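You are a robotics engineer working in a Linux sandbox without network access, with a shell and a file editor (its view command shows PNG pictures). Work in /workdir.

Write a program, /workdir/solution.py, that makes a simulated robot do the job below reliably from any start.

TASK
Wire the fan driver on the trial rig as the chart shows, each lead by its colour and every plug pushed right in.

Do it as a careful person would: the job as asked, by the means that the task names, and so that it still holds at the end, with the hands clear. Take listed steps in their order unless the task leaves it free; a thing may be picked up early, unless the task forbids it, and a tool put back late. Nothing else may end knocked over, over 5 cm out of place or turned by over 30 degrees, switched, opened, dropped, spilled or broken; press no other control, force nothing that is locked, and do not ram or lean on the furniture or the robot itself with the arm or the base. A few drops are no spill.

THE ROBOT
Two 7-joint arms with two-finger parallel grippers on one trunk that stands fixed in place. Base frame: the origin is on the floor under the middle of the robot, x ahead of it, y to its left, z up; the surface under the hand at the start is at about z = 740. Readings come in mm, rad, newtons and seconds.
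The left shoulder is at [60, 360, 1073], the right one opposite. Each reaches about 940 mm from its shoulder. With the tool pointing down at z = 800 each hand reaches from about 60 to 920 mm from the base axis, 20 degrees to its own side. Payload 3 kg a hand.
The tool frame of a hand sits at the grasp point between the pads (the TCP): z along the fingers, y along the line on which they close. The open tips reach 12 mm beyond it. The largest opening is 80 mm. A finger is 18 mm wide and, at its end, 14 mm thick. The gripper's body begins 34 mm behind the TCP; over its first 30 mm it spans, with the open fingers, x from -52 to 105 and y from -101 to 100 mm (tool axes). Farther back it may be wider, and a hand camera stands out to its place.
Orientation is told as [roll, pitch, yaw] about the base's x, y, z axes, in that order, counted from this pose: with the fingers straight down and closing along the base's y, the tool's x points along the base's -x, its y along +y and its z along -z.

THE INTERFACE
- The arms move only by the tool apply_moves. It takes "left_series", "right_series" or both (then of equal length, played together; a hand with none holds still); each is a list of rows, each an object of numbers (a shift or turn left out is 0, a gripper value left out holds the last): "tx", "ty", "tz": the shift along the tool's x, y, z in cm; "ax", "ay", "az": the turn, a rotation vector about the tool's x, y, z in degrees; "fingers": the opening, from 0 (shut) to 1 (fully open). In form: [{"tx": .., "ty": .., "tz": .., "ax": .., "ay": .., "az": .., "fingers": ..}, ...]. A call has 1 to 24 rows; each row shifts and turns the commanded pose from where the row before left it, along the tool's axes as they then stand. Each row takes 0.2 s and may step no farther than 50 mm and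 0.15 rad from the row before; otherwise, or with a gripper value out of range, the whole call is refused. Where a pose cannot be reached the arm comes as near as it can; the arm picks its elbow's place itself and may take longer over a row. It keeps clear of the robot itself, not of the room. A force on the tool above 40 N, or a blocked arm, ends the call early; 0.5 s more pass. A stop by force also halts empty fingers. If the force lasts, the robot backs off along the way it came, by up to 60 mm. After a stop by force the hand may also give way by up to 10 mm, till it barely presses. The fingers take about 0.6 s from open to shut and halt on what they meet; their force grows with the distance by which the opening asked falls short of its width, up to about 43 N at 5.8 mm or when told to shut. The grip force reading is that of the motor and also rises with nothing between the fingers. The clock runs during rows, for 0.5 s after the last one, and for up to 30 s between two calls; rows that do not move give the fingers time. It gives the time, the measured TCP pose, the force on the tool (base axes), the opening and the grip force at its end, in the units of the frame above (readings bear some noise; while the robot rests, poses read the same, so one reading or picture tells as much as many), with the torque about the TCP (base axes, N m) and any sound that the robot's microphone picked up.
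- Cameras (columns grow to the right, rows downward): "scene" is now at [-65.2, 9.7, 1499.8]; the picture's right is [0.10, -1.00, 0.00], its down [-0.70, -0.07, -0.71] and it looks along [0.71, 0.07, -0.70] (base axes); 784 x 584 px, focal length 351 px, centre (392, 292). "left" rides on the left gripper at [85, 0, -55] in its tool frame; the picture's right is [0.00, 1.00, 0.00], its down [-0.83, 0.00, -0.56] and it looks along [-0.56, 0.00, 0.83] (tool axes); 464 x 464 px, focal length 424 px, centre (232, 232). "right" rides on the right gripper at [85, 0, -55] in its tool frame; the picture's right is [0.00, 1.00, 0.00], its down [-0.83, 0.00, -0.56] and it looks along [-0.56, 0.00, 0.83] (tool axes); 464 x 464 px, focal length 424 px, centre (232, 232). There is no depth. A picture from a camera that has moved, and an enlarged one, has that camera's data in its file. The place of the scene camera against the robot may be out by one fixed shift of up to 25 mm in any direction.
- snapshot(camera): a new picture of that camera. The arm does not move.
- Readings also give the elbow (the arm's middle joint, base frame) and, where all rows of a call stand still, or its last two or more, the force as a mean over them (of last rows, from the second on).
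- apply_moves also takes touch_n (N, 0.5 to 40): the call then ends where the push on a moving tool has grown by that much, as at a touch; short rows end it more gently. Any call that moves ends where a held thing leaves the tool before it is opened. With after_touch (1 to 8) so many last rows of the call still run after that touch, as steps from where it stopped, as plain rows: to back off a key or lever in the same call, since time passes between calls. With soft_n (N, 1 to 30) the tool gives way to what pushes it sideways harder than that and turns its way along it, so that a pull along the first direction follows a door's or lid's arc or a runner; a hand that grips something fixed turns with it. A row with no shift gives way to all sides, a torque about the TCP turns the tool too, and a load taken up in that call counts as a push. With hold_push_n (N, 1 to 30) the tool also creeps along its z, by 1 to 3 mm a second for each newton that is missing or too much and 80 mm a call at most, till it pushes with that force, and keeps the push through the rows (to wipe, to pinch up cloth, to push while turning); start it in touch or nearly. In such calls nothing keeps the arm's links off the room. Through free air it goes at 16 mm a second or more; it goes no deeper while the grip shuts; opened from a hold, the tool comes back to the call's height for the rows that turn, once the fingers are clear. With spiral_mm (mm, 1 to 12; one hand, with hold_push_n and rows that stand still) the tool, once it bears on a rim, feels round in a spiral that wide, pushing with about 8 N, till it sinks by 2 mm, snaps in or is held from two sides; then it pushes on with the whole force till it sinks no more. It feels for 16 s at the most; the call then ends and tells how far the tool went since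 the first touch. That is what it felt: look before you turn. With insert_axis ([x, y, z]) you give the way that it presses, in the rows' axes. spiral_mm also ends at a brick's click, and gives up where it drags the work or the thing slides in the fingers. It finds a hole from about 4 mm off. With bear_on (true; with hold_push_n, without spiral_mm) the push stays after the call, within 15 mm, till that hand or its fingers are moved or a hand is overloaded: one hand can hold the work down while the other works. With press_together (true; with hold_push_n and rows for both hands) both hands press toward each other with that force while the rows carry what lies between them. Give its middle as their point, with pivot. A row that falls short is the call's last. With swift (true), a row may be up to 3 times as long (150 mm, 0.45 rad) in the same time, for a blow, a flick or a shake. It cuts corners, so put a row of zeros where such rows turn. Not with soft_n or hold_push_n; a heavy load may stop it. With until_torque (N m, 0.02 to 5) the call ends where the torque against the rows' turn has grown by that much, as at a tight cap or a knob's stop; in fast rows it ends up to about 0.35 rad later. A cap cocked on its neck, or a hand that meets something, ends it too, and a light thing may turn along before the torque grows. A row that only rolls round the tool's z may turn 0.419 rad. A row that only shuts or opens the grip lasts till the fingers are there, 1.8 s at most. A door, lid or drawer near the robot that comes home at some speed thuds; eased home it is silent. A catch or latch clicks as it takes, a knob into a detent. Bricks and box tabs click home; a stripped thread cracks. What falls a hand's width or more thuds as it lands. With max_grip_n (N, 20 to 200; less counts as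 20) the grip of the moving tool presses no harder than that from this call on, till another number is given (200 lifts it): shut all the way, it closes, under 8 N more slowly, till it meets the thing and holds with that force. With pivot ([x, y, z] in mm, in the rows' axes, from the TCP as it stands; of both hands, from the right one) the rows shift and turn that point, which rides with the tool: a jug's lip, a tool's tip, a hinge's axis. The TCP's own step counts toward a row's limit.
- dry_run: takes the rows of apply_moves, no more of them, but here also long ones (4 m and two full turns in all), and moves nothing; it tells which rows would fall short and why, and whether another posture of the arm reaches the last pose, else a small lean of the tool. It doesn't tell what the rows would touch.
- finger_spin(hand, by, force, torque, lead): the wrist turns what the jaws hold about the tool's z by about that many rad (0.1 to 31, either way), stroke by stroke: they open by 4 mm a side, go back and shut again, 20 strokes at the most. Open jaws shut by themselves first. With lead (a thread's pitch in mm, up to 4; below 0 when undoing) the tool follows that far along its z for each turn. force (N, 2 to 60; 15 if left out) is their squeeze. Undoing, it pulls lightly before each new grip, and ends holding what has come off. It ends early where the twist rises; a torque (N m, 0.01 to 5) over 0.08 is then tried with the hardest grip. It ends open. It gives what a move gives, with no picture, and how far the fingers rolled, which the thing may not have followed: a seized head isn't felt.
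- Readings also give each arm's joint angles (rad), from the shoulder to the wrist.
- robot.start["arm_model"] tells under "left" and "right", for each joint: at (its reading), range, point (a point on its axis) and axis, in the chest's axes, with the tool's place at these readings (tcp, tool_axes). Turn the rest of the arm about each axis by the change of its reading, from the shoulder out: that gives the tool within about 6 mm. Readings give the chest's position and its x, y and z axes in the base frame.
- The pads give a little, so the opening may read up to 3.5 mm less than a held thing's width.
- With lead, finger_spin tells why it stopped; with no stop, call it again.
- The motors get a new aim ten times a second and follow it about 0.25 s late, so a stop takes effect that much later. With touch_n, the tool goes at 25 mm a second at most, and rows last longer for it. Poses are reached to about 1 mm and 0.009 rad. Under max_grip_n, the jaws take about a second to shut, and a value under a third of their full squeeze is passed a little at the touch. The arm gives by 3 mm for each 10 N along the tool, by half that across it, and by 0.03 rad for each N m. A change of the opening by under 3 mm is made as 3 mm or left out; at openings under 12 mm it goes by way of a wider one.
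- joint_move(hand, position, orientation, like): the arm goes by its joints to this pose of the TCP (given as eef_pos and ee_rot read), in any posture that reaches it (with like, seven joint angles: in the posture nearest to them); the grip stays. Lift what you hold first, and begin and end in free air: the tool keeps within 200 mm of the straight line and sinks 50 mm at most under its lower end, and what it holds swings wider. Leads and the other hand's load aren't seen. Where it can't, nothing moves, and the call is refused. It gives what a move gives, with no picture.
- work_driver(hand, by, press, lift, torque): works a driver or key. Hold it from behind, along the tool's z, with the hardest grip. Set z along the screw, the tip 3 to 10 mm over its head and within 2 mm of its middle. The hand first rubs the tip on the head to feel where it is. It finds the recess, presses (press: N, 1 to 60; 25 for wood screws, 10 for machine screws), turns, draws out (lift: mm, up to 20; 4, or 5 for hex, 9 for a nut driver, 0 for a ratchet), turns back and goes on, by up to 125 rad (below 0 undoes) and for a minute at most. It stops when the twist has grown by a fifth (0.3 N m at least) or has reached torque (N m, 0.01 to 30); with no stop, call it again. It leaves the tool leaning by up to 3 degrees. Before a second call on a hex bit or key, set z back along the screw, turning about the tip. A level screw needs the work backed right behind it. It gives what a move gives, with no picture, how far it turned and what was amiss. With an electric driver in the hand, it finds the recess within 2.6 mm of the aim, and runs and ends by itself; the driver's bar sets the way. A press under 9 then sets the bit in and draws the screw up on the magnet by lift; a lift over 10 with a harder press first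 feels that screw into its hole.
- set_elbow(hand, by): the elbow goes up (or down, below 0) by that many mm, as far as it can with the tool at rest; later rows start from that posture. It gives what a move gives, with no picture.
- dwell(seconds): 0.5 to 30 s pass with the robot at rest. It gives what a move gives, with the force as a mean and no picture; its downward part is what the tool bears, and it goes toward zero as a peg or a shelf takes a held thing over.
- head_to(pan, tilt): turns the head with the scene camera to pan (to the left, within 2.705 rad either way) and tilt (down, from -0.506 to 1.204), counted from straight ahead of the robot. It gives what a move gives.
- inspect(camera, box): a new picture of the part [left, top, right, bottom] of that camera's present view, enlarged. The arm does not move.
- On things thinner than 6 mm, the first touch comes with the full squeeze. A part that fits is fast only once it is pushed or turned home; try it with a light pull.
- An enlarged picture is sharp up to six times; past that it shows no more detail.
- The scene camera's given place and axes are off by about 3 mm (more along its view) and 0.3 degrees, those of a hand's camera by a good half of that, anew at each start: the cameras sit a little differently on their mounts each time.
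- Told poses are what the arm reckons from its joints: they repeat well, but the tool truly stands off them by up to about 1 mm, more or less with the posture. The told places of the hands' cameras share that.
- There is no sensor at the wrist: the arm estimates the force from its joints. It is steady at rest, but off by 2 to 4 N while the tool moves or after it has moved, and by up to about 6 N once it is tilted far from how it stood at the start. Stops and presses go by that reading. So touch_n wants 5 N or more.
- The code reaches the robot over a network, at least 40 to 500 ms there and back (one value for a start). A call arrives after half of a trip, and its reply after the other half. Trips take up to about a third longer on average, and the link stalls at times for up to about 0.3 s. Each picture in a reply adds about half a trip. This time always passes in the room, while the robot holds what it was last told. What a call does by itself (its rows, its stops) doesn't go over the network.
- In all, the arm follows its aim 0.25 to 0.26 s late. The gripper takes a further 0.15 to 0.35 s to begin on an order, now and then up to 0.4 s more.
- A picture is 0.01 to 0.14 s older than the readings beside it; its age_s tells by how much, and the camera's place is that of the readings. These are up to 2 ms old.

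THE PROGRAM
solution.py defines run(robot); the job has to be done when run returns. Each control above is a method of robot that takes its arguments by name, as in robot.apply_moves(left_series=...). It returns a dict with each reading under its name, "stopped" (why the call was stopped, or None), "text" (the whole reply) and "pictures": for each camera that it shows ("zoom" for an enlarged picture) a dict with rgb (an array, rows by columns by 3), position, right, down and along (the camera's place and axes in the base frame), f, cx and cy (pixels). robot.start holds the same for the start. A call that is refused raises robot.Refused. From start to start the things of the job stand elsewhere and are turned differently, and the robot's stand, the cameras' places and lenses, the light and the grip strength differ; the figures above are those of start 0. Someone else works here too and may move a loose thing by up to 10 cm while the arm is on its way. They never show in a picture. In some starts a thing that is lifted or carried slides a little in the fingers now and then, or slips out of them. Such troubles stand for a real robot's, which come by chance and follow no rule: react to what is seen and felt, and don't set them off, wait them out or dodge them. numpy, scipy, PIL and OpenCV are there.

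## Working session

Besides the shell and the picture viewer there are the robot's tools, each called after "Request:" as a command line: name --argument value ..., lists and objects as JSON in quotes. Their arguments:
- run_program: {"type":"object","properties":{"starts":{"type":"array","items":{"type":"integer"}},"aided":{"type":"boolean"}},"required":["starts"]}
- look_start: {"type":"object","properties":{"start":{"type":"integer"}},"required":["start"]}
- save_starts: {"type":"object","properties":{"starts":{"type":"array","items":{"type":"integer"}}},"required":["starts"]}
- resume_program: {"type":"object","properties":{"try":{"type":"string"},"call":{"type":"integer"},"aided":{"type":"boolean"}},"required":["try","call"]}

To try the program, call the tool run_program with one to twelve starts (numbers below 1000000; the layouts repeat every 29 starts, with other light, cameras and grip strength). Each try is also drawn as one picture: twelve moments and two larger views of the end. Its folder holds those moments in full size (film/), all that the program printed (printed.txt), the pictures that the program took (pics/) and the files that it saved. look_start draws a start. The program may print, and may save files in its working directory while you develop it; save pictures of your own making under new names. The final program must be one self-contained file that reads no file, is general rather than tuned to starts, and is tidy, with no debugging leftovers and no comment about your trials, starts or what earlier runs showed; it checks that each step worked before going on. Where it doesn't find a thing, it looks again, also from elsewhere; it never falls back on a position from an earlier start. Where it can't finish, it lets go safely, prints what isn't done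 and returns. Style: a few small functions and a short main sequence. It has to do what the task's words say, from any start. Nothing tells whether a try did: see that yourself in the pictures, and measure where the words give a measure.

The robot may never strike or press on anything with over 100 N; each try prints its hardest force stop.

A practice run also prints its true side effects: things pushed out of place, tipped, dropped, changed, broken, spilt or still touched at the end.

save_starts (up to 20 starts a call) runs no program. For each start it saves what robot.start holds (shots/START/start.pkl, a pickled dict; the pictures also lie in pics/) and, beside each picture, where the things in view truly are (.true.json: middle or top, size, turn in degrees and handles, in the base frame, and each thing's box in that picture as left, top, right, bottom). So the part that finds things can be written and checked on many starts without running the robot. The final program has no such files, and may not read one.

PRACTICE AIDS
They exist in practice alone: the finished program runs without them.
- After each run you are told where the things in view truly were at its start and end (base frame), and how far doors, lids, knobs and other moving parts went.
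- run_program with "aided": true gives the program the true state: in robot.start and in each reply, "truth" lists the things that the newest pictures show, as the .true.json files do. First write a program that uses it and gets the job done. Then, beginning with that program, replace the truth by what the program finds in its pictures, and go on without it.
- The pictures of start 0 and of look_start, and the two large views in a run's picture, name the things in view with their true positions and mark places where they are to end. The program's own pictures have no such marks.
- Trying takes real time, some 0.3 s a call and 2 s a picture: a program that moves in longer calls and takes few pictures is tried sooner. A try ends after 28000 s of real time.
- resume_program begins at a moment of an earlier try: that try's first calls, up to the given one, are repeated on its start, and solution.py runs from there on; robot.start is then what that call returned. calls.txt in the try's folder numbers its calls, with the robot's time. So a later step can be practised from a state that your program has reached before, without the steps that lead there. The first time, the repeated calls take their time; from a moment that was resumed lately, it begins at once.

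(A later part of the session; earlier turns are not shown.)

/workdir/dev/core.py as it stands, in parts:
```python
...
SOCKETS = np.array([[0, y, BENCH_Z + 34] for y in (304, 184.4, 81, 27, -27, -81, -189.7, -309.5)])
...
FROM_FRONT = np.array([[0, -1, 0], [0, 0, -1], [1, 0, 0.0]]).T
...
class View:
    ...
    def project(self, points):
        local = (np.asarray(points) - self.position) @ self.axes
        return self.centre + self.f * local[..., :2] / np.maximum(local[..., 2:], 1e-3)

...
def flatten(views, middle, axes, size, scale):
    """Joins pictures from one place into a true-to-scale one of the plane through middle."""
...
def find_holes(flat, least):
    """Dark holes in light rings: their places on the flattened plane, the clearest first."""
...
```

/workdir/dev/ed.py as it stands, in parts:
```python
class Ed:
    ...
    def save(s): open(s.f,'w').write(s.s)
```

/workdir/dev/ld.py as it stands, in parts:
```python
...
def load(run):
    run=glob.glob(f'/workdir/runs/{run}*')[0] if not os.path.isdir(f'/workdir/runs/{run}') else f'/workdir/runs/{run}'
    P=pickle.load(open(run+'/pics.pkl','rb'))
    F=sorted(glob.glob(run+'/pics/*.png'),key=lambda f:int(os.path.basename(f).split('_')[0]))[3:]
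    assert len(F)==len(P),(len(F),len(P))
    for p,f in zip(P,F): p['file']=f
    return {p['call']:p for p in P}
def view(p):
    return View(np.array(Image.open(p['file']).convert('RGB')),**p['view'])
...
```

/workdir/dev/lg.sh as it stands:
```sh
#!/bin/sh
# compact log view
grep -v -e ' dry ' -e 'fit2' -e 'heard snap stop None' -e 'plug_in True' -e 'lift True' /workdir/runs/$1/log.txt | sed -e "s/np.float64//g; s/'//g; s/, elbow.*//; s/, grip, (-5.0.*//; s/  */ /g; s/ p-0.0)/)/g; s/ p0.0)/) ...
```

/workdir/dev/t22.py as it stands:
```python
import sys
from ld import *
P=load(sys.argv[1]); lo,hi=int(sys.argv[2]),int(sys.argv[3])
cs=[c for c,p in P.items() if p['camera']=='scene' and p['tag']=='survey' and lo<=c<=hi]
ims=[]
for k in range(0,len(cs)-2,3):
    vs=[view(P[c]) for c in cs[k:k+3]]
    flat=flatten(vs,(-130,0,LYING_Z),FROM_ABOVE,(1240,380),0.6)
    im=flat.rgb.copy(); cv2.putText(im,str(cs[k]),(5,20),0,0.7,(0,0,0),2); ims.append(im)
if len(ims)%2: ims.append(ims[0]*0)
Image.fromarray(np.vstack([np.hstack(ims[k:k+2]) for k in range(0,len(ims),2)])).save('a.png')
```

Request:
resume_program --try "017_start10" --call 107 --aided true

```text
start 10: the program ran to its end; ended at 501 s after 303 calls; force stops 0; side effects: none; picture: runs/018_start10/film.png
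truly, at the start (base frame, mm): red lead middle [697.0, 47.0, 743.0]; red plug middle [671.0, 302.0, 747.0], turned -175.0 degrees; red plug middle [725.0, -208.0, 747.0], turned 7.0 degrees; blue lead middle [666.0, 95.0, 743.0]; blue plug middle [613.0, 305.0, 747.0], turned -166.0 degrees; blue plug middle [723.0, -114.0, 747.0], turned 9.0 degrees; green lead middle [570.0, 24.0, 743.0]; green plug middle [571.0, 275.0, 747.0], turned 179.0 degrees; green plug middle [569.0, -227.0, 747.0], turned 0.0 degrees; yellow lead middle [541.0, 154.0, 743.0]; yellow plug middle [537.0, 455.0, 747.0], turned 1.0 degrees; yellow plug middle [543.0, -147.0, 747.0], turned 180.0 degrees
truly, at the end (base frame, mm): red lead middle [658.0, 188.0, 754.0]; red plug middle [746.0, 355.0, 774.0], turned 90.0 degrees; red plug middle [746.0, 77.0, 774.0], turned -89.0 degrees; blue lead middle [643.0, -38.0, 753.0]; blue plug middle [746.0, 23.0, 774.0], turned 88.0 degrees; blue plug middle [746.0, -140.0, 774.0], turned -100.0 degrees; green lead middle [643.0, 136.0, 754.0]; green plug middle [746.0, 235.0, 774.0], turned -89.0 degrees; green plug middle [746.0, -31.0, 774.0], turned -122.0 degrees; yellow lead middle [622.0, -63.0, 751.0]; yellow plug middle [746.0, 131.0, 774.0], turned -87.0 degrees; yellow plug middle [746.0, -260.0, 773.0], turned -104.0 degrees
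jobs 9 laid 1 takefail 0 press 0 noclick 0 covered 1 closefail 0 infail 0 stops 1 clock 500 real 454
```

```bash
cd /workdir; sh dev/lg.sh 018_start10 190 | grep -v -e ' off ' -e sight -e held | cut -c1-230; cd dev; python3 t22.py 018_start10 0 200
```

```text
 163.7 c21 RIG True (757.2 49.7 0.0 y0) shift [-12.4 -4.6 -9.2]
 163.7 c22 CHART (red, green, yellow, red, blue, green, blue, yellow)
 163.7 c25 SURVEY r(-177 124 y138) r(-175 -265 y-102) y(-221 405 y90) y(-216 -197 y-89) g(-189 226 y89) g(-191 -276 y-89) b(-132 -169 y-90) | in 4:0.1,0.0
 163.7 c26 JOB (right, blue, (-132.1 -169.1 y-90), socket, 6, grip, (-6.5 0.0 8.5 y0 p-20.0)
 170.5 c29 close (-131.8 -169.0 y-101) COVERED true [-130.5 -169.5 747. ] t90
 190.6 c39 SURVEY r(-167 117 y104) r(-197 -360 y-140) y(-221 405 y90) y(-216 -197 y-89) g(-191 -276 y-90) g(-189 226 y89) b(-137 -238 y-80) | in 4:0.0,0.2
 190.6 c40 JOB (right, green, (-191.0 -276.2 y-90), socket, 5, grip, (-6.5 0.0 8.5 y0 p-20.0)
 196.7 c43 close (-190.9 -275.6 y-91) true [-189.7 -276.4 747. ] t90
 201.6 c46 take True gap 12.6 z 755.2
 223.4 c66 push (True, True) [-34. -80.9 780.9] -30.3/1,-0,2 -28.1/2,0,1 -25.7/7,-1,1 -24.6/11,-1,2 -23.1/15,-1,3 -20.6/14,-0,2* -19.6/20,-1,3 -19.7/-1,4,-2 end [-19.7 -80.7 781.4]
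 229.3 c72 SURVEY r(-167 117 y104) r(-197 -360 y-140) y(-221 405 y90) y(-216 -197 y-89) g(-189 231 y91) b(-137 -238 y-79) | in 4:0.0,0.0 5:-0.8,-0.1
 229.3 c73 JOB (right, red, (-196.9 -359.8 y-140), socket, 3, grip, (-6.5 0.0 8.5 y0 p-20.0)
 236.8 c76 close (-196.1 -358.9 y-140) true [-195.8 -360.4 747. ] t90
 241.4 c79 take True gap 12.8 z 755.4
 269.9 c105 push (True, True) [-33.3 26.1 781.5] -30.1/1,0,-1 -27.5/2,0,-0 -25.6/4,0,1 -24.0/7,-1,2 -20.6/8,-1,1* -19.7/14,-2,2 -19.7/22,-5,5 -19.9/-0,2,-1 end [-19.9 27.4 781.4]
 277.5 c112 SURVEY r(-144 121 y94) y(-221 405 y91) y(-216 -197 y-89) g(-189 231 y91) b(-136 -238 y-78) | in 3:-0.9,0.0 4:2.6,0.3 5:-0.7,-0.0
 277.5 c113 JOB (left, red, (-144.3 120.8 y94), socket, 0, grip, (-6.5 0.0 8.5 y0 p-20.0)
 284.4 c116 close (-143.1 118.7 y94) true [-142. 121.5 747. ] t90
 289.8 c119 take True gap 12.8 z 754.3
 313.2 c141 push (True, True) [-37.7 305. 782. ] -35.1/-2,-1,-0 -32.4/-1,-1,-0 -28.7/-1,-1,0 -26.7/2,0,1 -24.9/6,1,1 -23.5/9,-1,0 -21.5/11,0,2 -19.5/15,1,1* -19.4/22,1,3 -19.5/1,1,-3 end [-1
 320.3 c148 SURVEY y(-221 405 y90) y(-216 -197 y-89) g(-194 246 y31) b(-136 -238 y-79) | in 0:-0.3,0.2 3:-0.9,0.2 4:0.1,0.2 5:-0.3,0.5
 320.3 c149 JOB (left, green, (-194.1 245.6 y31), socket, 1, grip, (-6.5 0.0 8.5 y0 p-20.0)
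 325.5 c152 close (-195.6 245.5 y31) true [-192.8 246.6 747. ] t90
 330.1 c155 take True gap 12.4 z 755.8
 352.4 c177 push (True, True) [-37.8 185.9 782.5] -35.0/-3,-0,-0 -31.9/0,-2,-2 -29.0/0,1,3 -27.3/2,-1,2 -26.0/7,3,-0 -24.2/12,0,0 -22.2/13,-3,4 -19.9/17,-1,2* -19.6/26,0,4 -19.6/2,-2,-1 end 
 360.9 c184 SURVEY y(-221 405 y91) y(-216 -197 y-89) b(-136 -238 y-79) | in 0:-0.6,0.1 1:-0.4,0.3 3:-0.9,0.2 4:-0.1,0.3 5:-0.6,0.6
 360.9 c185 JOB (left, yellow, (-221.2 405.0 y91), socket, 2, grip, (-6.5 0.0 8.5 y0 p-20.0)
 366.7 c188 close (-220.4 402.7 y90) true [-219.6 405.6 747. ] t90
 371.5 c191 take True gap 12.6 z 755.9
 394.6 c212 push (True, True) [-38.8 80.8 783. ] -36.0/-1,-2,1 -32.5/-3,-1,2 -30.0/0,-1,1 -28.2/4,-1,0 -26.2/8,-1,2 -24.0/11,-0,2 -21.7/11,3,3* -21.2/19,3,3 -21.2/7,2,1 end [-21.2 81.3 782.6
 402.0 c219 SURVEY y(-211 -226 y-46) b(-136 -238 y-79) | in 0:-0.6,0.1 1:-0.4,0.3 2:-0.2,-0.1 3:-0.9,0.2 4:-0.0,0.3 5:-0.5,0.6
 402.0 c220 JOB (right, yellow, (-210.5 -225.9 y-46), socket, 7, grip, (-6.5 0.0 8.5 y0 p-20.0)
 407.6 c223 close (-210.8 -226.1 y-46) true [-208.6 -226.4 747. ] t90
 412.2 c226 take True gap 12.6 z 756.7
 432.9 c246 push (True, True) [ -32.9 -309.7 782.7] -30.7/1,2,2 -29.0/7,1,2 -27.2/10,1,3 -25.8/15,-0,4 -23.6/16,-0,4 -21.5/19,-1,4* -21.4/27,-1,4 -21.6/-1,2,-3 end [ -21.6 -309.8 782.5]
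 440.1 c253 SURVEY b(-136 -238 y-78) | in 0:-0.6,0.1 1:-0.4,0.2 2:-0.4,-0.3 3:-0.9,0.1 4:-0.0,0.1 5:-0.6,0.5 7:-1.3,0.1
 440.1 c254 JOB (right, blue, (-135.6 -238.4 y-78), socket, None, grip, (-0.0 -2.0 14.2 y90 p-20.0)
 445.6 c257 close (-134.3 -239.4 y-78) true [-133.6 -237.5 747. ] t90
 450.4 c260 take True gap 26.2 z 762.2
 455.1 c264 !! apply_moves heard None stop stopped in row 7 (right hand): the force on the tool changed by as much as was asked; the commanded pose now lies on the rows line, as far 
 457.6 c264 laid (-126.7 -178.2 748.1 y-85 p-0.3) gap 26.0
 462.5 c270 SURVEY b(-122 -183 y-62) | in 0:-0.5,0.2 1:-0.2,0.3 2:-0.4,-0.3 3:-0.9,0.2 4:-0.1,0.0 5:-0.4,0.6 7:-1.1,0.0
 462.5 c271 JOB (right, blue, (-121.7 -183.1 y-62), socket, 6, grip, (-6.5 0.0 8.5 y0 p-20.0)
 468.2 c274 close (-121.6 -182.8 y-63) true [-120.5 -182.5 747. ] t90
 472.9 c277 take True gap 12.8 z 755.1
 493.1 c296 push (True, True) [ -30.5 -189.7 781.4] -28.8/0,1,0 -26.2/4,1,0 -23.9/7,-0,2 -21.9/10,-0,2 -18.7/10,1,2* -18.5/18,0,4 -18.6/2,3,0 end [ -18.6 -189.5 781.6]
 500.0 c303 SURVEY | in 0:-0.6,0.0 1:-0.4,0.3 2:-0.6,-0.4 3:-0.9,0.3 4:-0.0,0.1 5:-0.6,0.6 6:-0.4,0.0 7:-1.1,0.1
 500.0 c303 JOB NoneTraceback (most recent call last):
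  File "/workdir/dev/t22.py", line 3, in <module>
    P=load(sys.argv[1]); lo,hi=int(sys.argv[2]),int(sys.argv[3])
  File "/workdir/dev/ld.py", line 11, in load
    assert len(F)==len(P),(len(F),len(P))
           ^^^^^^^^^^^^^^
AssertionError: (61, 64)
```

View /workdir/dev/a.png

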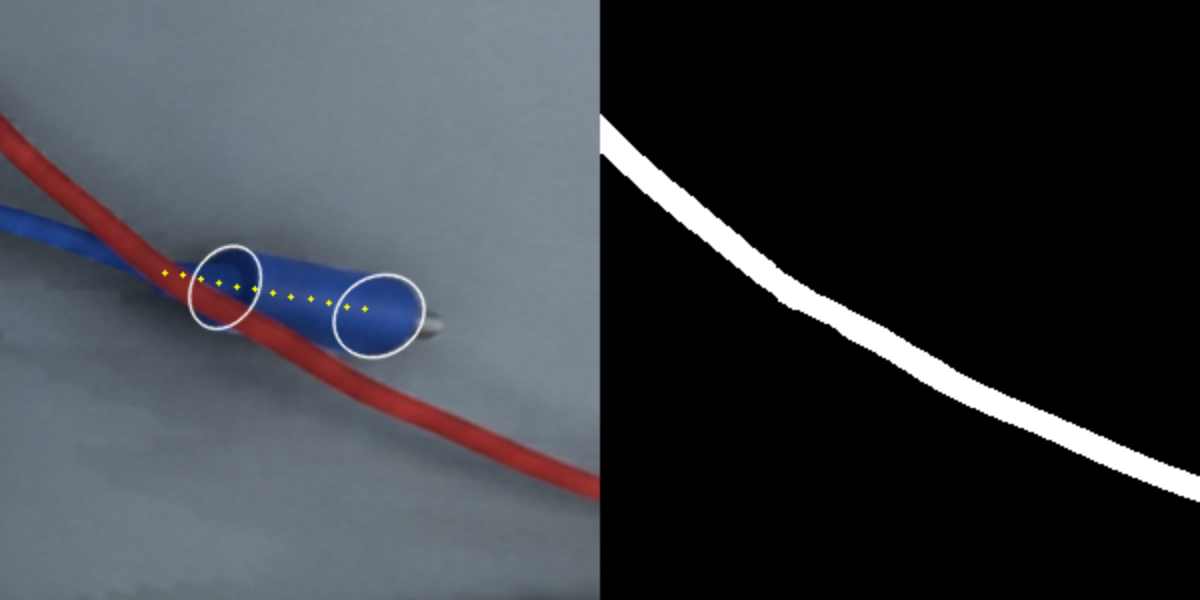

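```bash
cd /workdir/dev; sed -i 's/\[0\]))\[3:\]$/[0]))[-len(P):]/' ld.py; grep -n "len(P)" ld.py; python3 t22.py 018_start10 0 310
```

```text
10:    F=sorted(glob.glob(run+'/pics/*.png'),key=lambda f:int(os.path.basename(f).split('_')[0]))[-len(P):]
11:    assert len(F)==len(P),(len(F),len(P))
```

View /workdir/dev/a.png

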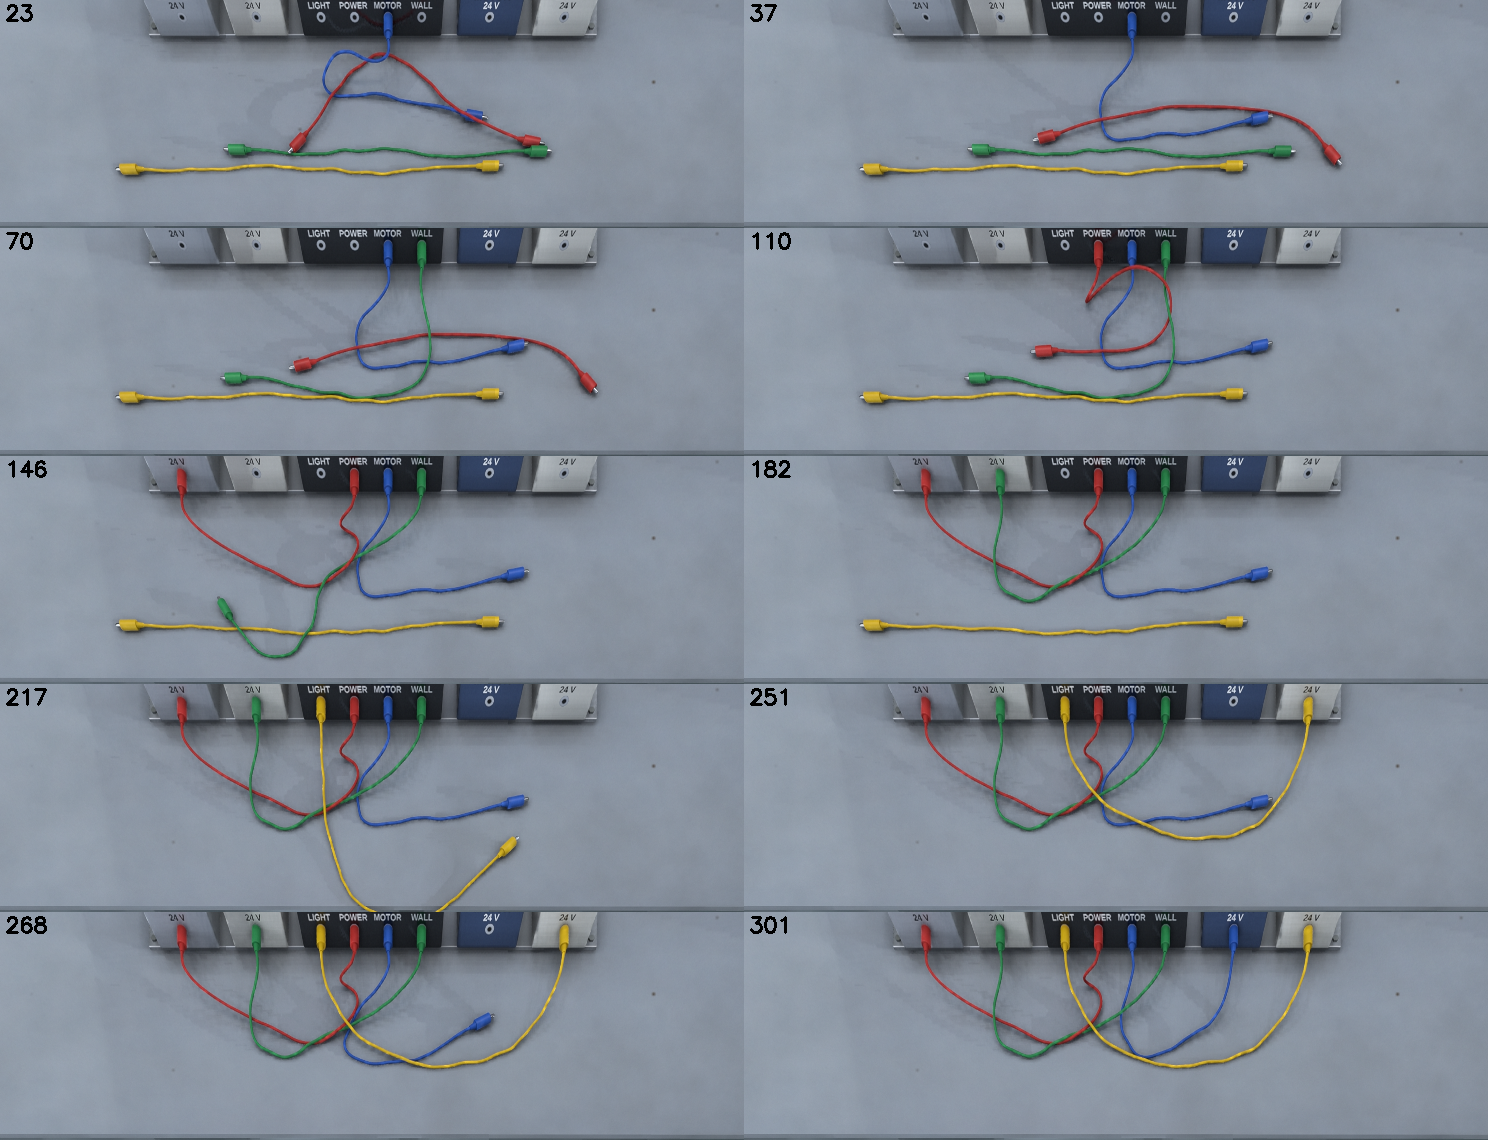

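Request:
run_program --starts '[13,14,16,17,18,19,20,21,22,23,24,25]' --aided true

```text
start 13: the program ran to its end; ended at 647 s after 451 calls; force stops 0; side effects: none; picture: runs/019_start13/film.png
truly, at the start (base frame, mm): red lead middle [682.0, 220.0, 743.0]; red plug middle [649.0, 474.0, 747.0], turned -174.0 degrees; red plug middle [718.0, -33.0, 747.0], turned 9.0 degrees; blue lead middle [616.0, 192.0, 744.0]; blue plug middle [495.0, 330.0, 747.0], turned 78.0 degrees; blue plug middle [627.0, -14.0, 747.0], turned 179.0 degrees; green lead middle [545.0, 158.0, 743.0]; green plug middle [562.0, 409.0, 747.0], turned 176.0 degrees; green plug middle [530.0, -92.0, 747.0], turned -3.0 degrees; yellow lead middle [650.0, 178.0, 743.0]; yellow plug middle [603.0, 474.0, 747.0], turned 6.0 degrees; yellow plug middle [683.0, -118.0, 747.0], turned 176.0 degrees
truly, at the end (base frame, mm): red lead middle [663.0, 269.0, 763.0]; red plug middle [746.0, 455.0, 774.0], turned 90.0 degrees; red plug middle [746.0, 177.0, 774.0], turned -90.0 degrees; blue lead middle [668.0, 70.0, 770.0]; blue plug middle [746.0, 123.0, 774.0], turned 90.0 degrees; green lead middle [640.0, 203.0, 758.0]; green plug middle [746.0, 335.0, 774.0], turned 63.0 degrees; green plug middle [746.0, 69.0, 774.0], turned 93.0 degrees; yellow lead middle [639.0, 68.0, 752.0]; yellow plug middle [746.0, 231.0, 774.0], turned 57.0 degrees; yellow plug middle [746.0, -160.0, 774.0], turned -91.0 degrees
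jobs 14 laid 6 takefail 0 press 0 noclick 0 covered 0 closefail 0 infail 1 stops 2 clock 645 real 958

start 14: the program ran to its end; ended at 586 s after 476 calls; force stops 0; side effects: none; picture: runs/019_start14/film.png
truly, at the start (base frame, mm): red lead middle [675.0, 95.0, 743.0]; red plug middle [678.0, 352.0, 747.0], turned 179.0 degrees; red plug middle [681.0, -161.0, 747.0], turned 6.0 degrees; blue lead middle [624.0, 6.0, 743.0]; blue plug middle [653.0, 220.0, 747.0], turned 173.0 degrees; blue plug middle [607.0, -210.0, 747.0], turned -6.0 degrees; green lead middle [642.0, -39.0, 743.0]; green plug middle [597.0, 207.0, 747.0], turned 7.0 degrees; green plug middle [692.0, -284.0, 747.0], turned -168.0 degrees; yellow lead middle [539.0, -11.0, 743.0]; yellow plug middle [556.0, 290.0, 747.0], turned -3.0 degrees; yellow plug middle [520.0, -311.0, 747.0], turned 176.0 degrees
truly, at the end (base frame, mm): red lead middle [640.0, 149.0, 753.0]; red plug middle [746.0, 305.0, 774.0], turned -83.0 degrees; red plug middle [746.0, 27.0, 774.0], turned -89.0 degrees; blue lead middle [658.0, -125.0, 759.0]; blue plug middle [746.0, -27.0, 774.0], turned 80.0 degrees; blue plug middle [746.0, -190.0, 774.0], turned 90.0 degrees; green lead middle [652.0, 24.0, 753.0]; green plug middle [746.0, 185.0, 774.0], turned 87.0 degrees; green plug middle [746.0, -81.0, 775.0], turned -75.0 degrees; yellow lead middle [647.0, -94.0, 753.0]; yellow plug middle [746.0, 81.0, 774.0], turned -78.0 degrees; yellow plug middle [746.0, -310.0, 774.0], turned -99.0 degrees
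jobs 15 laid 7 takefail 0 press 0 noclick 1 covered 0 closefail 0 infail 1 stops 3 clock 585 real 801

start 16: the program ran to its end; ended at 429 s after 378 calls; force stops 0; side effects: none; picture: runs/019_start16/film.png
truly, at the start (base frame, mm): red lead middle [676.0, 74.0, 743.0]; red plug middle [688.0, 330.0, 747.0], turned 177.0 degrees; red plug middle [666.0, -182.0, 747.0], turned -2.0 degrees; blue lead middle [625.0, 167.0, 743.0]; blue plug middle [628.0, 381.0, 747.0], turned -4.0 degrees; blue plug middle [617.0, -47.0, 747.0], turned 172.0 degrees; green lead middle [639.0, 298.0, 743.0]; green plug middle [678.0, 542.0, 747.0], turned 170.0 degrees; green plug middle [594.0, 57.0, 747.0], turned 1.0 degrees; yellow lead middle [489.0, 167.0, 743.0]; yellow plug middle [498.0, 468.0, 747.0], turned -1.0 degrees; yellow plug middle [478.0, -134.0, 747.0], turned 177.0 degrees
truly, at the end (base frame, mm): red lead middle [634.0, 307.0, 756.0]; red plug middle [746.0, 455.0, 774.0], turned -91.0 degrees; red plug middle [746.0, 177.0, 774.0], turned -89.0 degrees; blue lead middle [641.0, 56.0, 754.0]; blue plug middle [746.0, 123.0, 774.0], turned -62.0 degrees; blue plug middle [746.0, -40.0, 774.0], turned 96.0 degrees; green lead middle [635.0, 213.0, 753.0]; green plug middle [746.0, 335.0, 774.0], turned 72.0 degrees; yellow lead middle [624.0, 49.0, 753.0]; yellow plug middle [746.0, 231.0, 774.0], turned -86.0 degrees; yellow plug middle [746.0, -161.0, 774.0], turned -100.0 degrees
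jobs 12 laid 4 takefail 0 press 0 noclick 0 covered 0 closefail 0 infail 0 stops 2 clock 428 real 627

start 17: the program ran to its end; ended at 1087 s after 811 calls; force stops 0; side effects: none; picture: runs/019_start17/film.png
truly, at the start (base frame, mm): red lead middle [655.0, 78.0, 743.0]; red plug middle [641.0, 334.0, 747.0], turned -178.0 degrees; red plug middle [670.0, -177.0, 747.0], turned 4.0 degrees; blue lead middle [643.0, -89.0, 743.0]; blue plug middle [666.0, 126.0, 747.0], turned -21.0 degrees; blue plug middle [623.0, -305.0, 747.0], turned 175.0 degrees; green lead middle [632.0, 175.0, 744.0]; green plug middle [674.0, 423.0, 747.0], turned 173.0 degrees; green plug middle [610.0, -74.0, 747.0], turned 2.0 degrees; yellow lead middle [540.0, 159.0, 743.0]; yellow plug middle [481.0, 454.0, 747.0], turned 12.0 degrees; yellow plug middle [597.0, -137.0, 747.0], turned -168.0 degrees
truly, at the end (base frame, mm): red lead middle [626.0, 175.0, 758.0]; red plug middle [696.0, 355.0, 774.0], turned -90.0 degrees; red plug middle [696.0, 76.0, 774.0], turned -23.0 degrees; blue lead middle [600.0, -45.0, 756.0]; blue plug middle [696.0, 23.0, 774.0], turned -90.0 degrees; blue plug middle [696.0, -140.0, 774.0], turned -147.0 degrees; green lead middle [592.0, 135.0, 756.0]; green plug middle [696.0, 235.0, 773.0], turned -80.0 degrees; green plug middle [696.0, -31.0, 774.0], turned 99.0 degrees; yellow lead middle [597.0, -77.0, 763.0]; yellow plug middle [696.0, 131.0, 774.0], turned -83.0 degrees; yellow plug middle [696.0, -260.0, 774.0], turned -90.0 degrees
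jobs 33 laid 19 takefail 5 press 0 noclick 0 covered 1 closefail 0 infail 8 stops 6 clock 1086 real 1462

start 18: the program ran to its end; ended at 502 s after 392 calls; force stops 0; side effects: none; picture: runs/019_start18/film.png
truly, at the start (base frame, mm): red lead middle [678.0, 94.0, 743.0]; red plug middle [671.0, 350.0, 747.0], turned -179.0 degrees; red plug middle [687.0, -163.0, 747.0], turned 3.0 degrees; blue lead middle [635.0, -95.0, 744.0]; blue plug middle [692.0, 112.0, 747.0], turned -23.0 degrees; blue plug middle [580.0, -303.0, 747.0], turned -167.0 degrees; green lead middle [609.0, -72.0, 744.0]; green plug middle [590.0, 178.0, 747.0], turned -177.0 degrees; green plug middle [654.0, -317.0, 747.0], turned 9.0 degrees; yellow lead middle [606.0, -97.0, 742.0]; yellow plug middle [632.0, 203.0, 747.0], turned -5.0 degrees; yellow plug middle [579.0, -397.0, 747.0], turned 174.0 degrees
truly, at the end (base frame, mm): red lead middle [667.0, 126.0, 754.0]; red plug middle [746.0, 305.0, 774.0], turned -90.0 degrees; red plug middle [746.0, 27.0, 774.0], turned 94.0 degrees; blue lead middle [650.0, -77.0, 755.0]; blue plug middle [746.0, -27.0, 773.0], turned -69.0 degrees; blue plug middle [746.0, -190.0, 774.0], turned -92.0 degrees; green lead middle [642.0, 29.0, 757.0]; green plug middle [746.0, 185.0, 775.0], turned -95.0 degrees; green plug middle [746.0, -81.0, 774.0], turned 94.0 degrees; yellow lead middle [621.0, -115.0, 754.0]; yellow plug middle [746.0, 81.0, 775.0], turned -113.0 degrees; yellow plug middle [746.0, -310.0, 774.0], turned -119.0 degrees
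jobs 12 laid 4 takefail 0 press 1 noclick 1 covered 0 closefail 0 infail 0 stops 3 clock 502 real 653

start 19: the program ran to its end; ended at 651 s after 488 calls; force stops 1, the hardest at 90 N; side effects: none; picture: runs/019_start19/film.png
truly, at the start (base frame, mm): red lead middle [625.0, 235.0, 743.0]; red plug middle [638.0, 490.0, 747.0], turned 177.0 degrees; red plug middle [598.0, -19.0, 747.0], turned -28.0 degrees; blue lead middle [593.0, 120.0, 743.0]; blue plug middle [549.0, 332.0, 747.0], turned 8.0 degrees; blue plug middle [635.0, -92.0, 747.0], turned -169.0 degrees; green lead middle [523.0, 185.0, 743.0]; green plug middle [499.0, 435.0, 747.0], turned -175.0 degrees; green plug middle [546.0, -65.0, 747.0], turned 5.0 degrees; yellow lead middle [531.0, 205.0, 743.0]; yellow plug middle [592.0, 499.0, 747.0], turned -11.0 degrees; yellow plug middle [469.0, -90.0, 747.0], turned 168.0 degrees
truly, at the end (base frame, mm): red lead middle [594.0, 283.0, 754.0]; red plug middle [696.0, 455.0, 774.0], turned -86.0 degrees; red plug middle [696.0, 177.0, 774.0], turned -93.0 degrees; blue lead middle [615.0, 75.0, 755.0]; blue plug middle [696.0, 123.0, 774.0], turned -88.0 degrees; blue plug middle [696.0, -40.0, 774.0], turned 90.0 degrees; green lead middle [601.0, 172.0, 754.0]; green plug middle [696.0, 335.0, 774.0], turned -86.0 degrees; green plug middle [696.0, 69.0, 774.0], turned 98.0 degrees; yellow lead middle [583.0, 55.0, 751.0]; yellow plug middle [696.0, 231.0, 774.0], turned -81.0 degrees; yellow plug middle [696.0, -160.0, 774.0], turned -94.0 degrees
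jobs 18 laid 8 takefail 1 press 0 noclick 0 covered 2 closefail 0 infail 0 stops 7 clock 650 real 894

start 20: the program ran to its end; ended at 587 s after 514 calls; force stops 0; side effects: none; picture: runs/019_start20/film.png
truly, at the start (base frame, mm): red lead middle [650.0, 107.0, 743.0]; red plug middle [659.0, 364.0, 747.0], turned 177.0 degrees; red plug middle [642.0, -149.0, 747.0], turned -1.0 degrees; blue lead middle [600.0, -119.0, 743.0]; blue plug middle [600.0, 97.0, 747.0], turned 172.0 degrees; blue plug middle [600.0, -336.0, 747.0], turned 5.0 degrees; green lead middle [555.0, 106.0, 743.0]; green plug middle [604.0, 352.0, 747.0], turned 168.0 degrees; green plug middle [525.0, -143.0, 747.0], turned -2.0 degrees; yellow lead middle [499.0, -139.0, 743.0]; yellow plug middle [433.0, 154.0, 747.0], turned 13.0 degrees; yellow plug middle [563.0, -434.0, 747.0], turned -168.0 degrees
truly, at the end (base frame, mm): red lead middle [590.0, 187.0, 754.0]; red plug middle [696.0, 305.0, 775.0], turned -97.0 degrees; red plug middle [692.0, 27.0, 773.0], turned 103.0 degrees; blue lead middle [596.0, -88.0, 757.0]; blue plug middle [696.0, -190.0, 774.0], turned -116.0 degrees; green lead middle [582.0, 67.0, 753.0]; green plug middle [696.0, 185.0, 774.0], turned -85.0 degrees; green plug middle [696.0, -81.0, 774.0], turned 95.0 degrees; yellow lead middle [578.0, -130.0, 753.0]; yellow plug middle [696.0, 81.0, 774.0], turned -87.0 degrees; yellow plug middle [696.0, -310.0, 774.0], turned -99.0 degrees
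Not done: the red plug is not home in socket 4 from the left.
jobs 16 laid 6 takefail 0 press 3 noclick 4 covered 1 closefail 0 infail 0 stops 2 clock 587 real 752

start 21: the program ran to its end; ended at 631 s after 389 calls; force stops 0; side effects: none; picture: runs/019_start21/film.png
truly, at the start (base frame, mm): red lead middle [689.0, -16.0, 743.0]; red plug middle [678.0, 239.0, 747.0], turned 178.0 degrees; red plug middle [706.0, -272.0, 747.0], turned 5.0 degrees; blue lead middle [669.0, 58.0, 743.0]; blue plug middle [664.0, 271.0, 747.0], turned -8.0 degrees; blue plug middle [717.0, -152.0, 747.0], turned -146.0 degrees; green lead middle [597.0, 134.0, 743.0]; green plug middle [622.0, 385.0, 747.0], turned 174.0 degrees; green plug middle [575.0, -116.0, 747.0], turned -5.0 degrees; yellow lead middle [510.0, 37.0, 743.0]; yellow plug middle [484.0, 338.0, 747.0], turned 5.0 degrees; yellow plug middle [534.0, -263.0, 747.0], turned -176.0 degrees
truly, at the end (base frame, mm): red lead middle [689.0, -16.0, 743.0]; red plug middle [678.0, 239.0, 747.0], turned 178.0 degrees; red plug middle [706.0, -272.0, 747.0], turned 5.0 degrees; blue lead middle [669.0, 58.0, 743.0]; blue plug middle [664.0, 271.0, 747.0], turned -8.0 degrees; blue plug middle [717.0, -152.0, 747.0], turned -146.0 degrees; green lead middle [597.0, 134.0, 743.0]; green plug middle [622.0, 385.0, 747.0], turned 174.0 degrees; green plug middle [575.0, -116.0, 747.0], turned -5.0 degrees; yellow lead middle [510.0, 37.0, 743.0]; yellow plug middle [484.0, 338.0, 747.0], turned 5.0 degrees; yellow plug middle [534.0, -263.0, 747.0], turned -176.0 degrees
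Not done: the red plug is not home in socket 1 from the left.
Not done: the green plug is not home in socket 2 from the left.
Not done: the yellow plug is not home in socket 3 from the left.
Not done: the red plug is not home in socket 4 from the left.
Not done: the blue plug is not home in socket 5 from the left.
Not done: the green plug is not home in socket 6 from the left.
Not done: the blue plug is not home in socket 7 from the left.
Not done: the yellow plug is not home in socket 8 from the left.
jobs 39 laid 0 takefail 0 press 0 noclick 0 covered 0 closefail 40 infail 0 stops 0 clock 628 real 481

start 22: the program ran to its end; ended at 994 s after 797 calls; force stops 9, the hardest at 66 N; side effects: none; picture: runs/019_start22/film.png
truly, at the start (base frame, mm): red lead middle [652.0, 213.0, 744.0]; red plug middle [658.0, 469.0, 747.0], turned 178.0 degrees; red plug middle [660.0, -43.0, 747.0], turned 1.0 degrees; blue lead middle [627.0, -71.0, 743.0]; blue plug middle [675.0, 139.0, 747.0], turned -9.0 degrees; blue plug middle [566.0, -278.0, 747.0], turned 163.0 degrees; green lead middle [581.0, 40.0, 743.0]; green plug middle [536.0, 286.0, 747.0], turned -170.0 degrees; green plug middle [649.0, -199.0, 747.0], turned 25.0 degrees; yellow lead middle [566.0, 123.0, 743.0]; yellow plug middle [570.0, 424.0, 747.0], turned 0.0 degrees; yellow plug middle [559.0, -178.0, 747.0], turned 179.0 degrees
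truly, at the end (base frame, mm): red lead middle [623.0, 269.0, 759.0]; red plug middle [696.0, 405.0, 774.0], turned 88.0 degrees; red plug middle [696.0, 127.0, 774.0], turned -92.0 degrees; blue lead middle [597.0, -25.0, 759.0]; blue plug middle [696.0, 73.0, 773.0], turned 97.0 degrees; blue plug middle [696.0, -90.0, 774.0], turned 89.0 degrees; green lead middle [636.0, 92.0, 757.0]; green plug middle [694.0, 285.0, 774.0], turned -88.0 degrees; green plug middle [684.0, 40.0, 747.0], turned 84.0 degrees; yellow lead middle [578.0, 1.0, 751.0]; yellow plug middle [696.0, 181.0, 773.0], turned -58.0 degrees; yellow plug middle [696.0, -210.0, 774.0], turned -91.0 degrees
Not done: the green plug is not home in socket 2 from the left.
Not done: the blue plug is not home in socket 5 from the left.
Not done: the green plug is not home in socket 6 from the left.
jobs 31 laid 5 takefail 9 press 6 noclick 6 covered 6 closefail 1 infail 0 stops 18 clock 993 real 1580

start 23: the program ran to its end; ended at 482 s after 381 calls; force stops 0; side effects: none; picture: runs/019_start23/film.png
truly, at the start (base frame, mm): red lead middle [632.0, 106.0, 743.0]; red plug middle [628.0, 350.0, 747.0], turned -17.0 degrees; red plug middle [636.0, -141.0, 747.0], turned 171.0 degrees; blue lead middle [623.0, 88.0, 743.0]; blue plug middle [676.0, 298.0, 747.0], turned 163.0 degrees; blue plug middle [566.0, -120.0, 747.0], turned -3.0 degrees; green lead middle [524.0, 95.0, 743.0]; green plug middle [561.0, 343.0, 747.0], turned 170.0 degrees; green plug middle [529.0, -150.0, 747.0], turned 17.0 degrees; yellow lead middle [475.0, 27.0, 743.0]; yellow plug middle [471.0, 329.0, 747.0], turned 1.0 degrees; yellow plug middle [477.0, -274.0, 747.0], turned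 -180.0 degrees
truly, at the end (base frame, mm): red lead middle [624.0, 236.0, 764.0]; red plug middle [696.0, 405.0, 774.0], turned 91.0 degrees; red plug middle [696.0, 127.0, 774.0], turned 90.0 degrees; blue lead middle [627.0, 51.0, 760.0]; blue plug middle [696.0, 73.0, 774.0], turned -91.0 degrees; blue plug middle [696.0, -89.0, 774.0], turned -92.0 degrees; green lead middle [581.0, 150.0, 752.0]; green plug middle [696.0, 285.0, 774.0], turned 81.0 degrees; green plug middle [696.0, 19.0, 773.0], turned -175.0 degrees; yellow lead middle [611.0, 6.0, 756.0]; yellow plug middle [696.0, 181.0, 774.0], turned -86.0 degrees; yellow plug middle [696.0, -210.0, 773.0], turned -109.0 degrees
jobs 12 laid 4 takefail 0 press 0 noclick 0 covered 0 closefail 0 infail 0 stops 2 clock 482 real 655

start 24: the program ran to its end; ended at 468 s after 398 calls; force stops 0; side effects: none; picture: runs/019_start24/film.png
truly, at the start (base frame, mm): red lead middle [621.0, 64.0, 743.0]; red plug middle [624.0, 320.0, 747.0], turned 179.0 degrees; red plug middle [621.0, -192.0, 747.0], turned 0.0 degrees; blue lead middle [669.0, -89.0, 743.0]; blue plug middle [659.0, 126.0, 747.0], turned 174.0 degrees; blue plug middle [678.0, -306.0, 747.0], turned 7.0 degrees; green lead middle [550.0, 176.0, 743.0]; green plug middle [605.0, 421.0, 747.0], turned 167.0 degrees; green plug middle [496.0, -70.0, 747.0], turned -12.0 degrees; yellow lead middle [508.0, 61.0, 743.0]; yellow plug middle [547.0, 360.0, 747.0], turned -7.0 degrees; yellow plug middle [468.0, -237.0, 747.0], turned 172.0 degrees
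truly, at the end (base frame, mm): red lead middle [604.0, 179.0, 758.0]; red plug middle [696.0, 355.0, 774.0], turned -90.0 degrees; red plug middle [696.0, 77.0, 774.0], turned -89.0 degrees; blue lead middle [595.0, -34.0, 755.0]; blue plug middle [696.0, 23.0, 774.0], turned -78.0 degrees; blue plug middle [696.0, -140.0, 774.0], turned -91.0 degrees; green lead middle [588.0, 130.0, 754.0]; green plug middle [696.0, 235.0, 774.0], turned -84.0 degrees; green plug middle [696.0, -31.0, 774.0], turned 117.0 degrees; yellow lead middle [584.0, -47.0, 751.0]; yellow plug middle [696.0, 131.0, 774.0], turned -87.0 degrees; yellow plug middle [696.0, -260.0, 774.0], turned 108.0 degrees
jobs 13 laid 5 takefail 0 press 0 noclick 0 covered 0 closefail 0 infail 0 stops 1 clock 468 real 664

start 25: the program ran to its end; ended at 409 s after 338 calls; force stops 0; side effects: none; picture: runs/019_start25/film.png
truly, at the start (base frame, mm): red lead middle [591.0, 50.0, 744.0]; red plug middle [584.0, 298.0, 747.0], turned 17.0 degrees; red plug middle [488.0, -169.0, 747.0], turned 135.0 degrees; blue lead middle [618.0, -61.0, 743.0]; blue plug middle [664.0, 150.0, 747.0], turned 163.0 degrees; blue plug middle [572.0, -272.0, 747.0], turned -6.0 degrees; green lead middle [589.0, -23.0, 744.0]; green plug middle [551.0, 220.0, 747.0], turned 177.0 degrees; green plug middle [633.0, -268.0, 747.0], turned -2.0 degrees; yellow lead middle [496.0, -105.0, 743.0]; yellow plug middle [435.0, 190.0, 747.0], turned 12.0 degrees; yellow plug middle [555.0, -400.0, 747.0], turned -169.0 degrees
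truly, at the end (base frame, mm): red lead middle [588.0, 147.0, 753.0]; red plug middle [696.0, 305.0, 774.0], turned -89.0 degrees; red plug middle [696.0, 27.0, 774.0], turned -91.0 degrees; blue lead middle [611.0, -96.0, 755.0]; blue plug middle [696.0, -27.0, 774.0], turned -84.0 degrees; blue plug middle [696.0, -190.0, 774.0], turned -92.0 degrees; green lead middle [589.0, 61.0, 754.0]; green plug middle [696.0, 185.0, 774.0], turned 86.0 degrees; green plug middle [696.0, -81.0, 774.0], turned 100.0 degrees; yellow lead middle [573.0, -120.0, 752.0]; yellow plug middle [696.0, 81.0, 774.0], turned 75.0 degrees; yellow plug middle [696.0, -310.0, 774.0], turned -161.0 degrees
jobs 10 laid 2 takefail 0 press 0 noclick 0 covered 0 closefail 0 infail 0 stops 1 clock 409 real 604
```

```bash
cd /workdir; sh dev/lg.sh 019_start21 220 | head -24; sed -n 1,60p runs/019_start21/calls.txt | tr '\n' ';' | cut -c1-900
```

```text
 18.8 c13 sight [-21.5 -16.4 -1.4]
 32.0 c20 sight [ 10. -22.2 3.8]
 35.8 c21 RIG True (775.0 48.4 0.0 y-0) shift [ 13.3 -17.8 -16.2]
 35.8 c22 CHART (red, green, yellow, red, blue, green, blue, yellow)
 35.8 c25 SURVEY r(-82 189 y89) r(-53 -321 y-85) y(-275 286 y95) y(-225 -313 y-85) g(-138 334 y84) g(-184 -166 y-94) b(-42 -202 y-74) b(-95 220 y81) | in 
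 35.8 c26 JOB (right, blue, (-41.6 -202.1 y-74), socket, None, grip, (-0.0 -2.0 14.2 y90 p-20.0)
 46.9 c29 close None true [ -57.1 -200.7 747. ] t87
 51.9 c33 SURVEY r(-82 189 y89) r(-54 -321 y-85) y(-275 286 y95) y(-225 -313 y-85) g(-138 334 y84) g(-184 -166 y-94) b(-42 -202 y-74) b(-95 220 y81) | in 
 51.9 c34 JOB (left, blue, (-95.4 219.9 y81), socket, None, grip, (-0.0 3.9 13.8 y-90 p-28.0)
 60.8 c37 close None true [-112. 222.1 747. ] t90
 64.5 c41 SURVEY r(-82 189 y89) r(-54 -321 y-85) y(-275 286 y95) y(-225 -313 y-85) g(-138 334 y84) g(-184 -166 y-94) b(-42 -202 y-74) b(-95 220 y81) | in 
 64.5 c42 JOB (right, red, (-53.5 -321.0 y-85), socket, None, grip, (-0.0 -2.0 14.2 y90 p-20.0)
 73.4 c45 close None true [ -67.6 -320.7 747. ] t90
 77.2 c49 SURVEY r(-82 189 y89) r(-53 -321 y-85) y(-275 286 y95) y(-225 -313 y-85) g(-138 334 y84) g(-184 -166 y-95) b(-42 -202 y-74) b(-95 220 y81) | in 
 77.2 c50 JOB (left, red, (-81.5 189.0 y89), socket, None, grip, (0.3 2.0 14.2 y-98 p-20.0)
 86.4 c53 close None true [-97.8 190.1 747. ] t90
 90.7 c57 SURVEY r(-82 189 y89) r(-54 -321 y-85) y(-275 286 y95) y(-225 -313 y-85) g(-138 334 y84) g(-184 -166 y-95) b(-42 -202 y-74) b(-95 220 y81) | in 
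 90.7 c59 JOB (right, blue, (-41.6 -202.1 y-74), socket, None, grip, (-0.0 -3.9 13.8 y90 p-28.0)
 100.9 c62 close None true [ -57.1 -200.7 747. ] t87
 105.0 c66 SURVEY r(-82 189 y89) r(-54 -321 y-85) y(-275 286 y95) y(-225 -313 y-85) g(-138 333 y84) g(-184 -166 y-94) b(-42 -202 y-74) b(-95 220 y81) | in 
 105.0 c68 JOB (left, blue, (-95.5 219.8 y81), socket, None, grip, (0.3 2.0 14.2 y-98 p-20.0)
 115.2 c71 close None true [-112. 222.1 747. ] t90
 119.8 c75 SURVEY r(-82 189 y89) r(-53 -321 y-85) y(-275 286 y95) y(-225 -313 y-85) g(-138 334 y84) g(-184 -166 y-94) b(-42 -202 y-74) b(-95 220 y81) | in 
 119.8 c77 JOB (right, red, (-53.5 -320.9 y-85), socket, None, grip, (-0.0 -3.9 13.8 y90 p-28.0)
1 1.8 s apply_moves;2 4.5 s apply_moves;3 6.1 s head_to;4 6.6 s snapshot;5 7.5 s inspect;6 8.3 s inspect;7 9.1 s inspect;8 13.2 s apply_moves;9 14.8 s dwell;10 15.3 s snapshot;11 17.1 s apply_moves;12 18.8 s dwell;13 19.3 s snapshot;14 22.4 s apply_moves;15 26.5 s apply_moves;16 28.0 s dwell;17 28.5 s snapshot;18 30.4 s apply_moves;19 32.0 s dwell;20 32.5 s snapshot;21 35.8 s apply_moves;22 36.4 s inspect;23 37.5 s inspect;24 38.4 s inspect;25 39.2 s inspect;26 41.3 s dry_run;27 45.3 s apply_moves;28 46.9 s dwell;29 47.5 s snapshot;30 51.9 s apply_moves;31 52.5 s inspect;32 53.4 s inspect;33 54.2 s inspect;34 56.2 s dry_run;35 59.2 s apply_moves;36 60.8 s dwell;37 61.4 s snapshot;38 64.5 s apply_moves;39 65.1 s inspect;40 65.8 s inspect;41 66.8 s inspect;42 68.8 s dry_run;43 71.9 s apply_moves;44 73.4 s dwell;45 73.9 s snapshot;46 77.2 s apply_moves;47 77.9 s inspect;48 78.8 s inspect;49
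```

```bash
cd /workdir/dev; cat > t27.py <<'E'
from ld import *
P=load('019_start21')
ims=[]
for c in (10,13,17,20):
    v=view(P[c]); s=SOCKETS[0] if c<14 else SOCKETS[-1]
    flat=flatten([v],s,FROM_FRONT,(130,130),4)
    im=flat.rgb.copy()
    hs=find_holes(flat,0.25)
    for k,h in enumerate(hs):
        p=flat.project([h])[0].astype(int); cv2.circle(im,tuple(map(int,p)),12,(255,0,0),1); cv2.putText(im,str(k),(int(p[0])+12,int(p[1])),0,0.5,(255,0,0),1)
    print(c,v.position,[np.round(h-s,1) for h in hs[:4]])
    ims.append(np.vstack([cv2.resize(v.rgb,(400,400)),cv2.resize(im,(400,400))]))
Image.fromarray(np.hstack(ims)).save('a.png')
E
python3 t27.py; grep -h -e 'c1[0-9] .*sight' -e 'c2[0-9] .*sight' -e RIG ../runs/019_start*/log.txt | cut -c14-80 | paste - - - | sed 's/  */ /g'
```

```text
10 [-200.3  331.4  860.5] [array([  0. , -21.7, -12.4]), array([  0. , -10.9,   1.3]), array([  0. , -30.9,   1.4]), array([  0. ,  40.4, -32.3])]
13 [-199.7  276.1  860.9] [array([  0. , -15. , -11.7]), array([  0. , -24.3,   2.1]), array([ 0. , -4.4,  2. ]), array([  0. , -42.8,  18.4])]
17 [-199.6 -280.8  859.2] [array([  0. , -22.1, -12.7]), array([  0. , -30.9,  22.8]), array([  0. , -23.8,  22.9]), array([  0. , -10.1,  15.5])]
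20 [-199.4 -337.2  859.4] [array([  0. , -16.6, -13. ]), array([  0. , -18.5,  22.5]), array([  0. , -25.5,  22.7]), array([  0. , -25.6,   1.1])]
 sight [-10.3 -5.6 0.8]	 sight [-13.6 -6.4 1.5]	RIG True (758.4 149.6 0.0 y0 p-0.0) shift [-2.3 -4.3 -8.2]
 sight [-15.7 -9.6 1.6]	 sight [-20.7 -10.5 0.3]	RIG True (759.2 -0.4 0.0 y1 p-0.0) shift [ -5.3 -10.1 -10.9]
 sight [-38.9 -9.3 0.4]	 sight [-36.8 -10.4 0.6]	RIG True (758.1 150.0 0.0 y0 p-0.0) shift [-16.8 -6. -17.5]
 sight [-8.2 -5.1 -0.1]	 sight [-6. -8.5 -3.1]	RIG True (709.2 52.0 -0.0 y-0 p-0.0) shift [ 4. -6. -10.2]
 sight [-32.9 -2.1 4.3]	 sight [-26.4 -4.6 -3.4]	RIG True (760.9 0.2 0.0 y-0 p-0.0) shift [-14. -3.2 -13.1]
 sight [-20. -16.7 1.1]	 sight [-14.6 -18. 0.3]	RIG True (708.1 149.3 0.0 y-0 p-0.0) shift [ 1.8 -13.3 -17.3]
 sight [-19.2 -12.4 0.5]	 sight [-20.9 -14.2 -3. ]	RIG True (709.6 -1.9 0.0 y0 p-0.0) shift [ -5.3 -13.2 -13.2]
 sight [-21.5 -16.4 -1.4]	 sight [ 10. -22.2 3.8]	RIG True (775.0 48.4 0.0 y-0 p-0.0) shift [ 13.3 -17.8 -16.2]
 sight [ 6.3 -1.7 -0.8]	 sight [-0.2 -1.7 1. ]	RIG True (709.0 100.7 0.0 y0 p-0.0) shift [10.7 -0.7 -7.1]
 sight [-12.6 -7.5 -1.2]	 sight [-7.7 -5.5 -3.1]	RIG True (709.2 99.6 0.0 y-1 p-0.0) shift [ 1.9 -4.8 -11.1]
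 sight [-22.6 3.6 1.6]	 sight [-20.9 5.9 -1.8]	RIG True (708.4 50.4 0.0 y-0 p-0.0) shift [ -4.2 5.8 -15.8]
 sight [-2.6 2. -1.6]	 sight [-7.3 3. -1.5]	RIG True (710.2 -0.2 0.0 y1 p-0.0) shift [ 15.2 2.3 -18.5]
```

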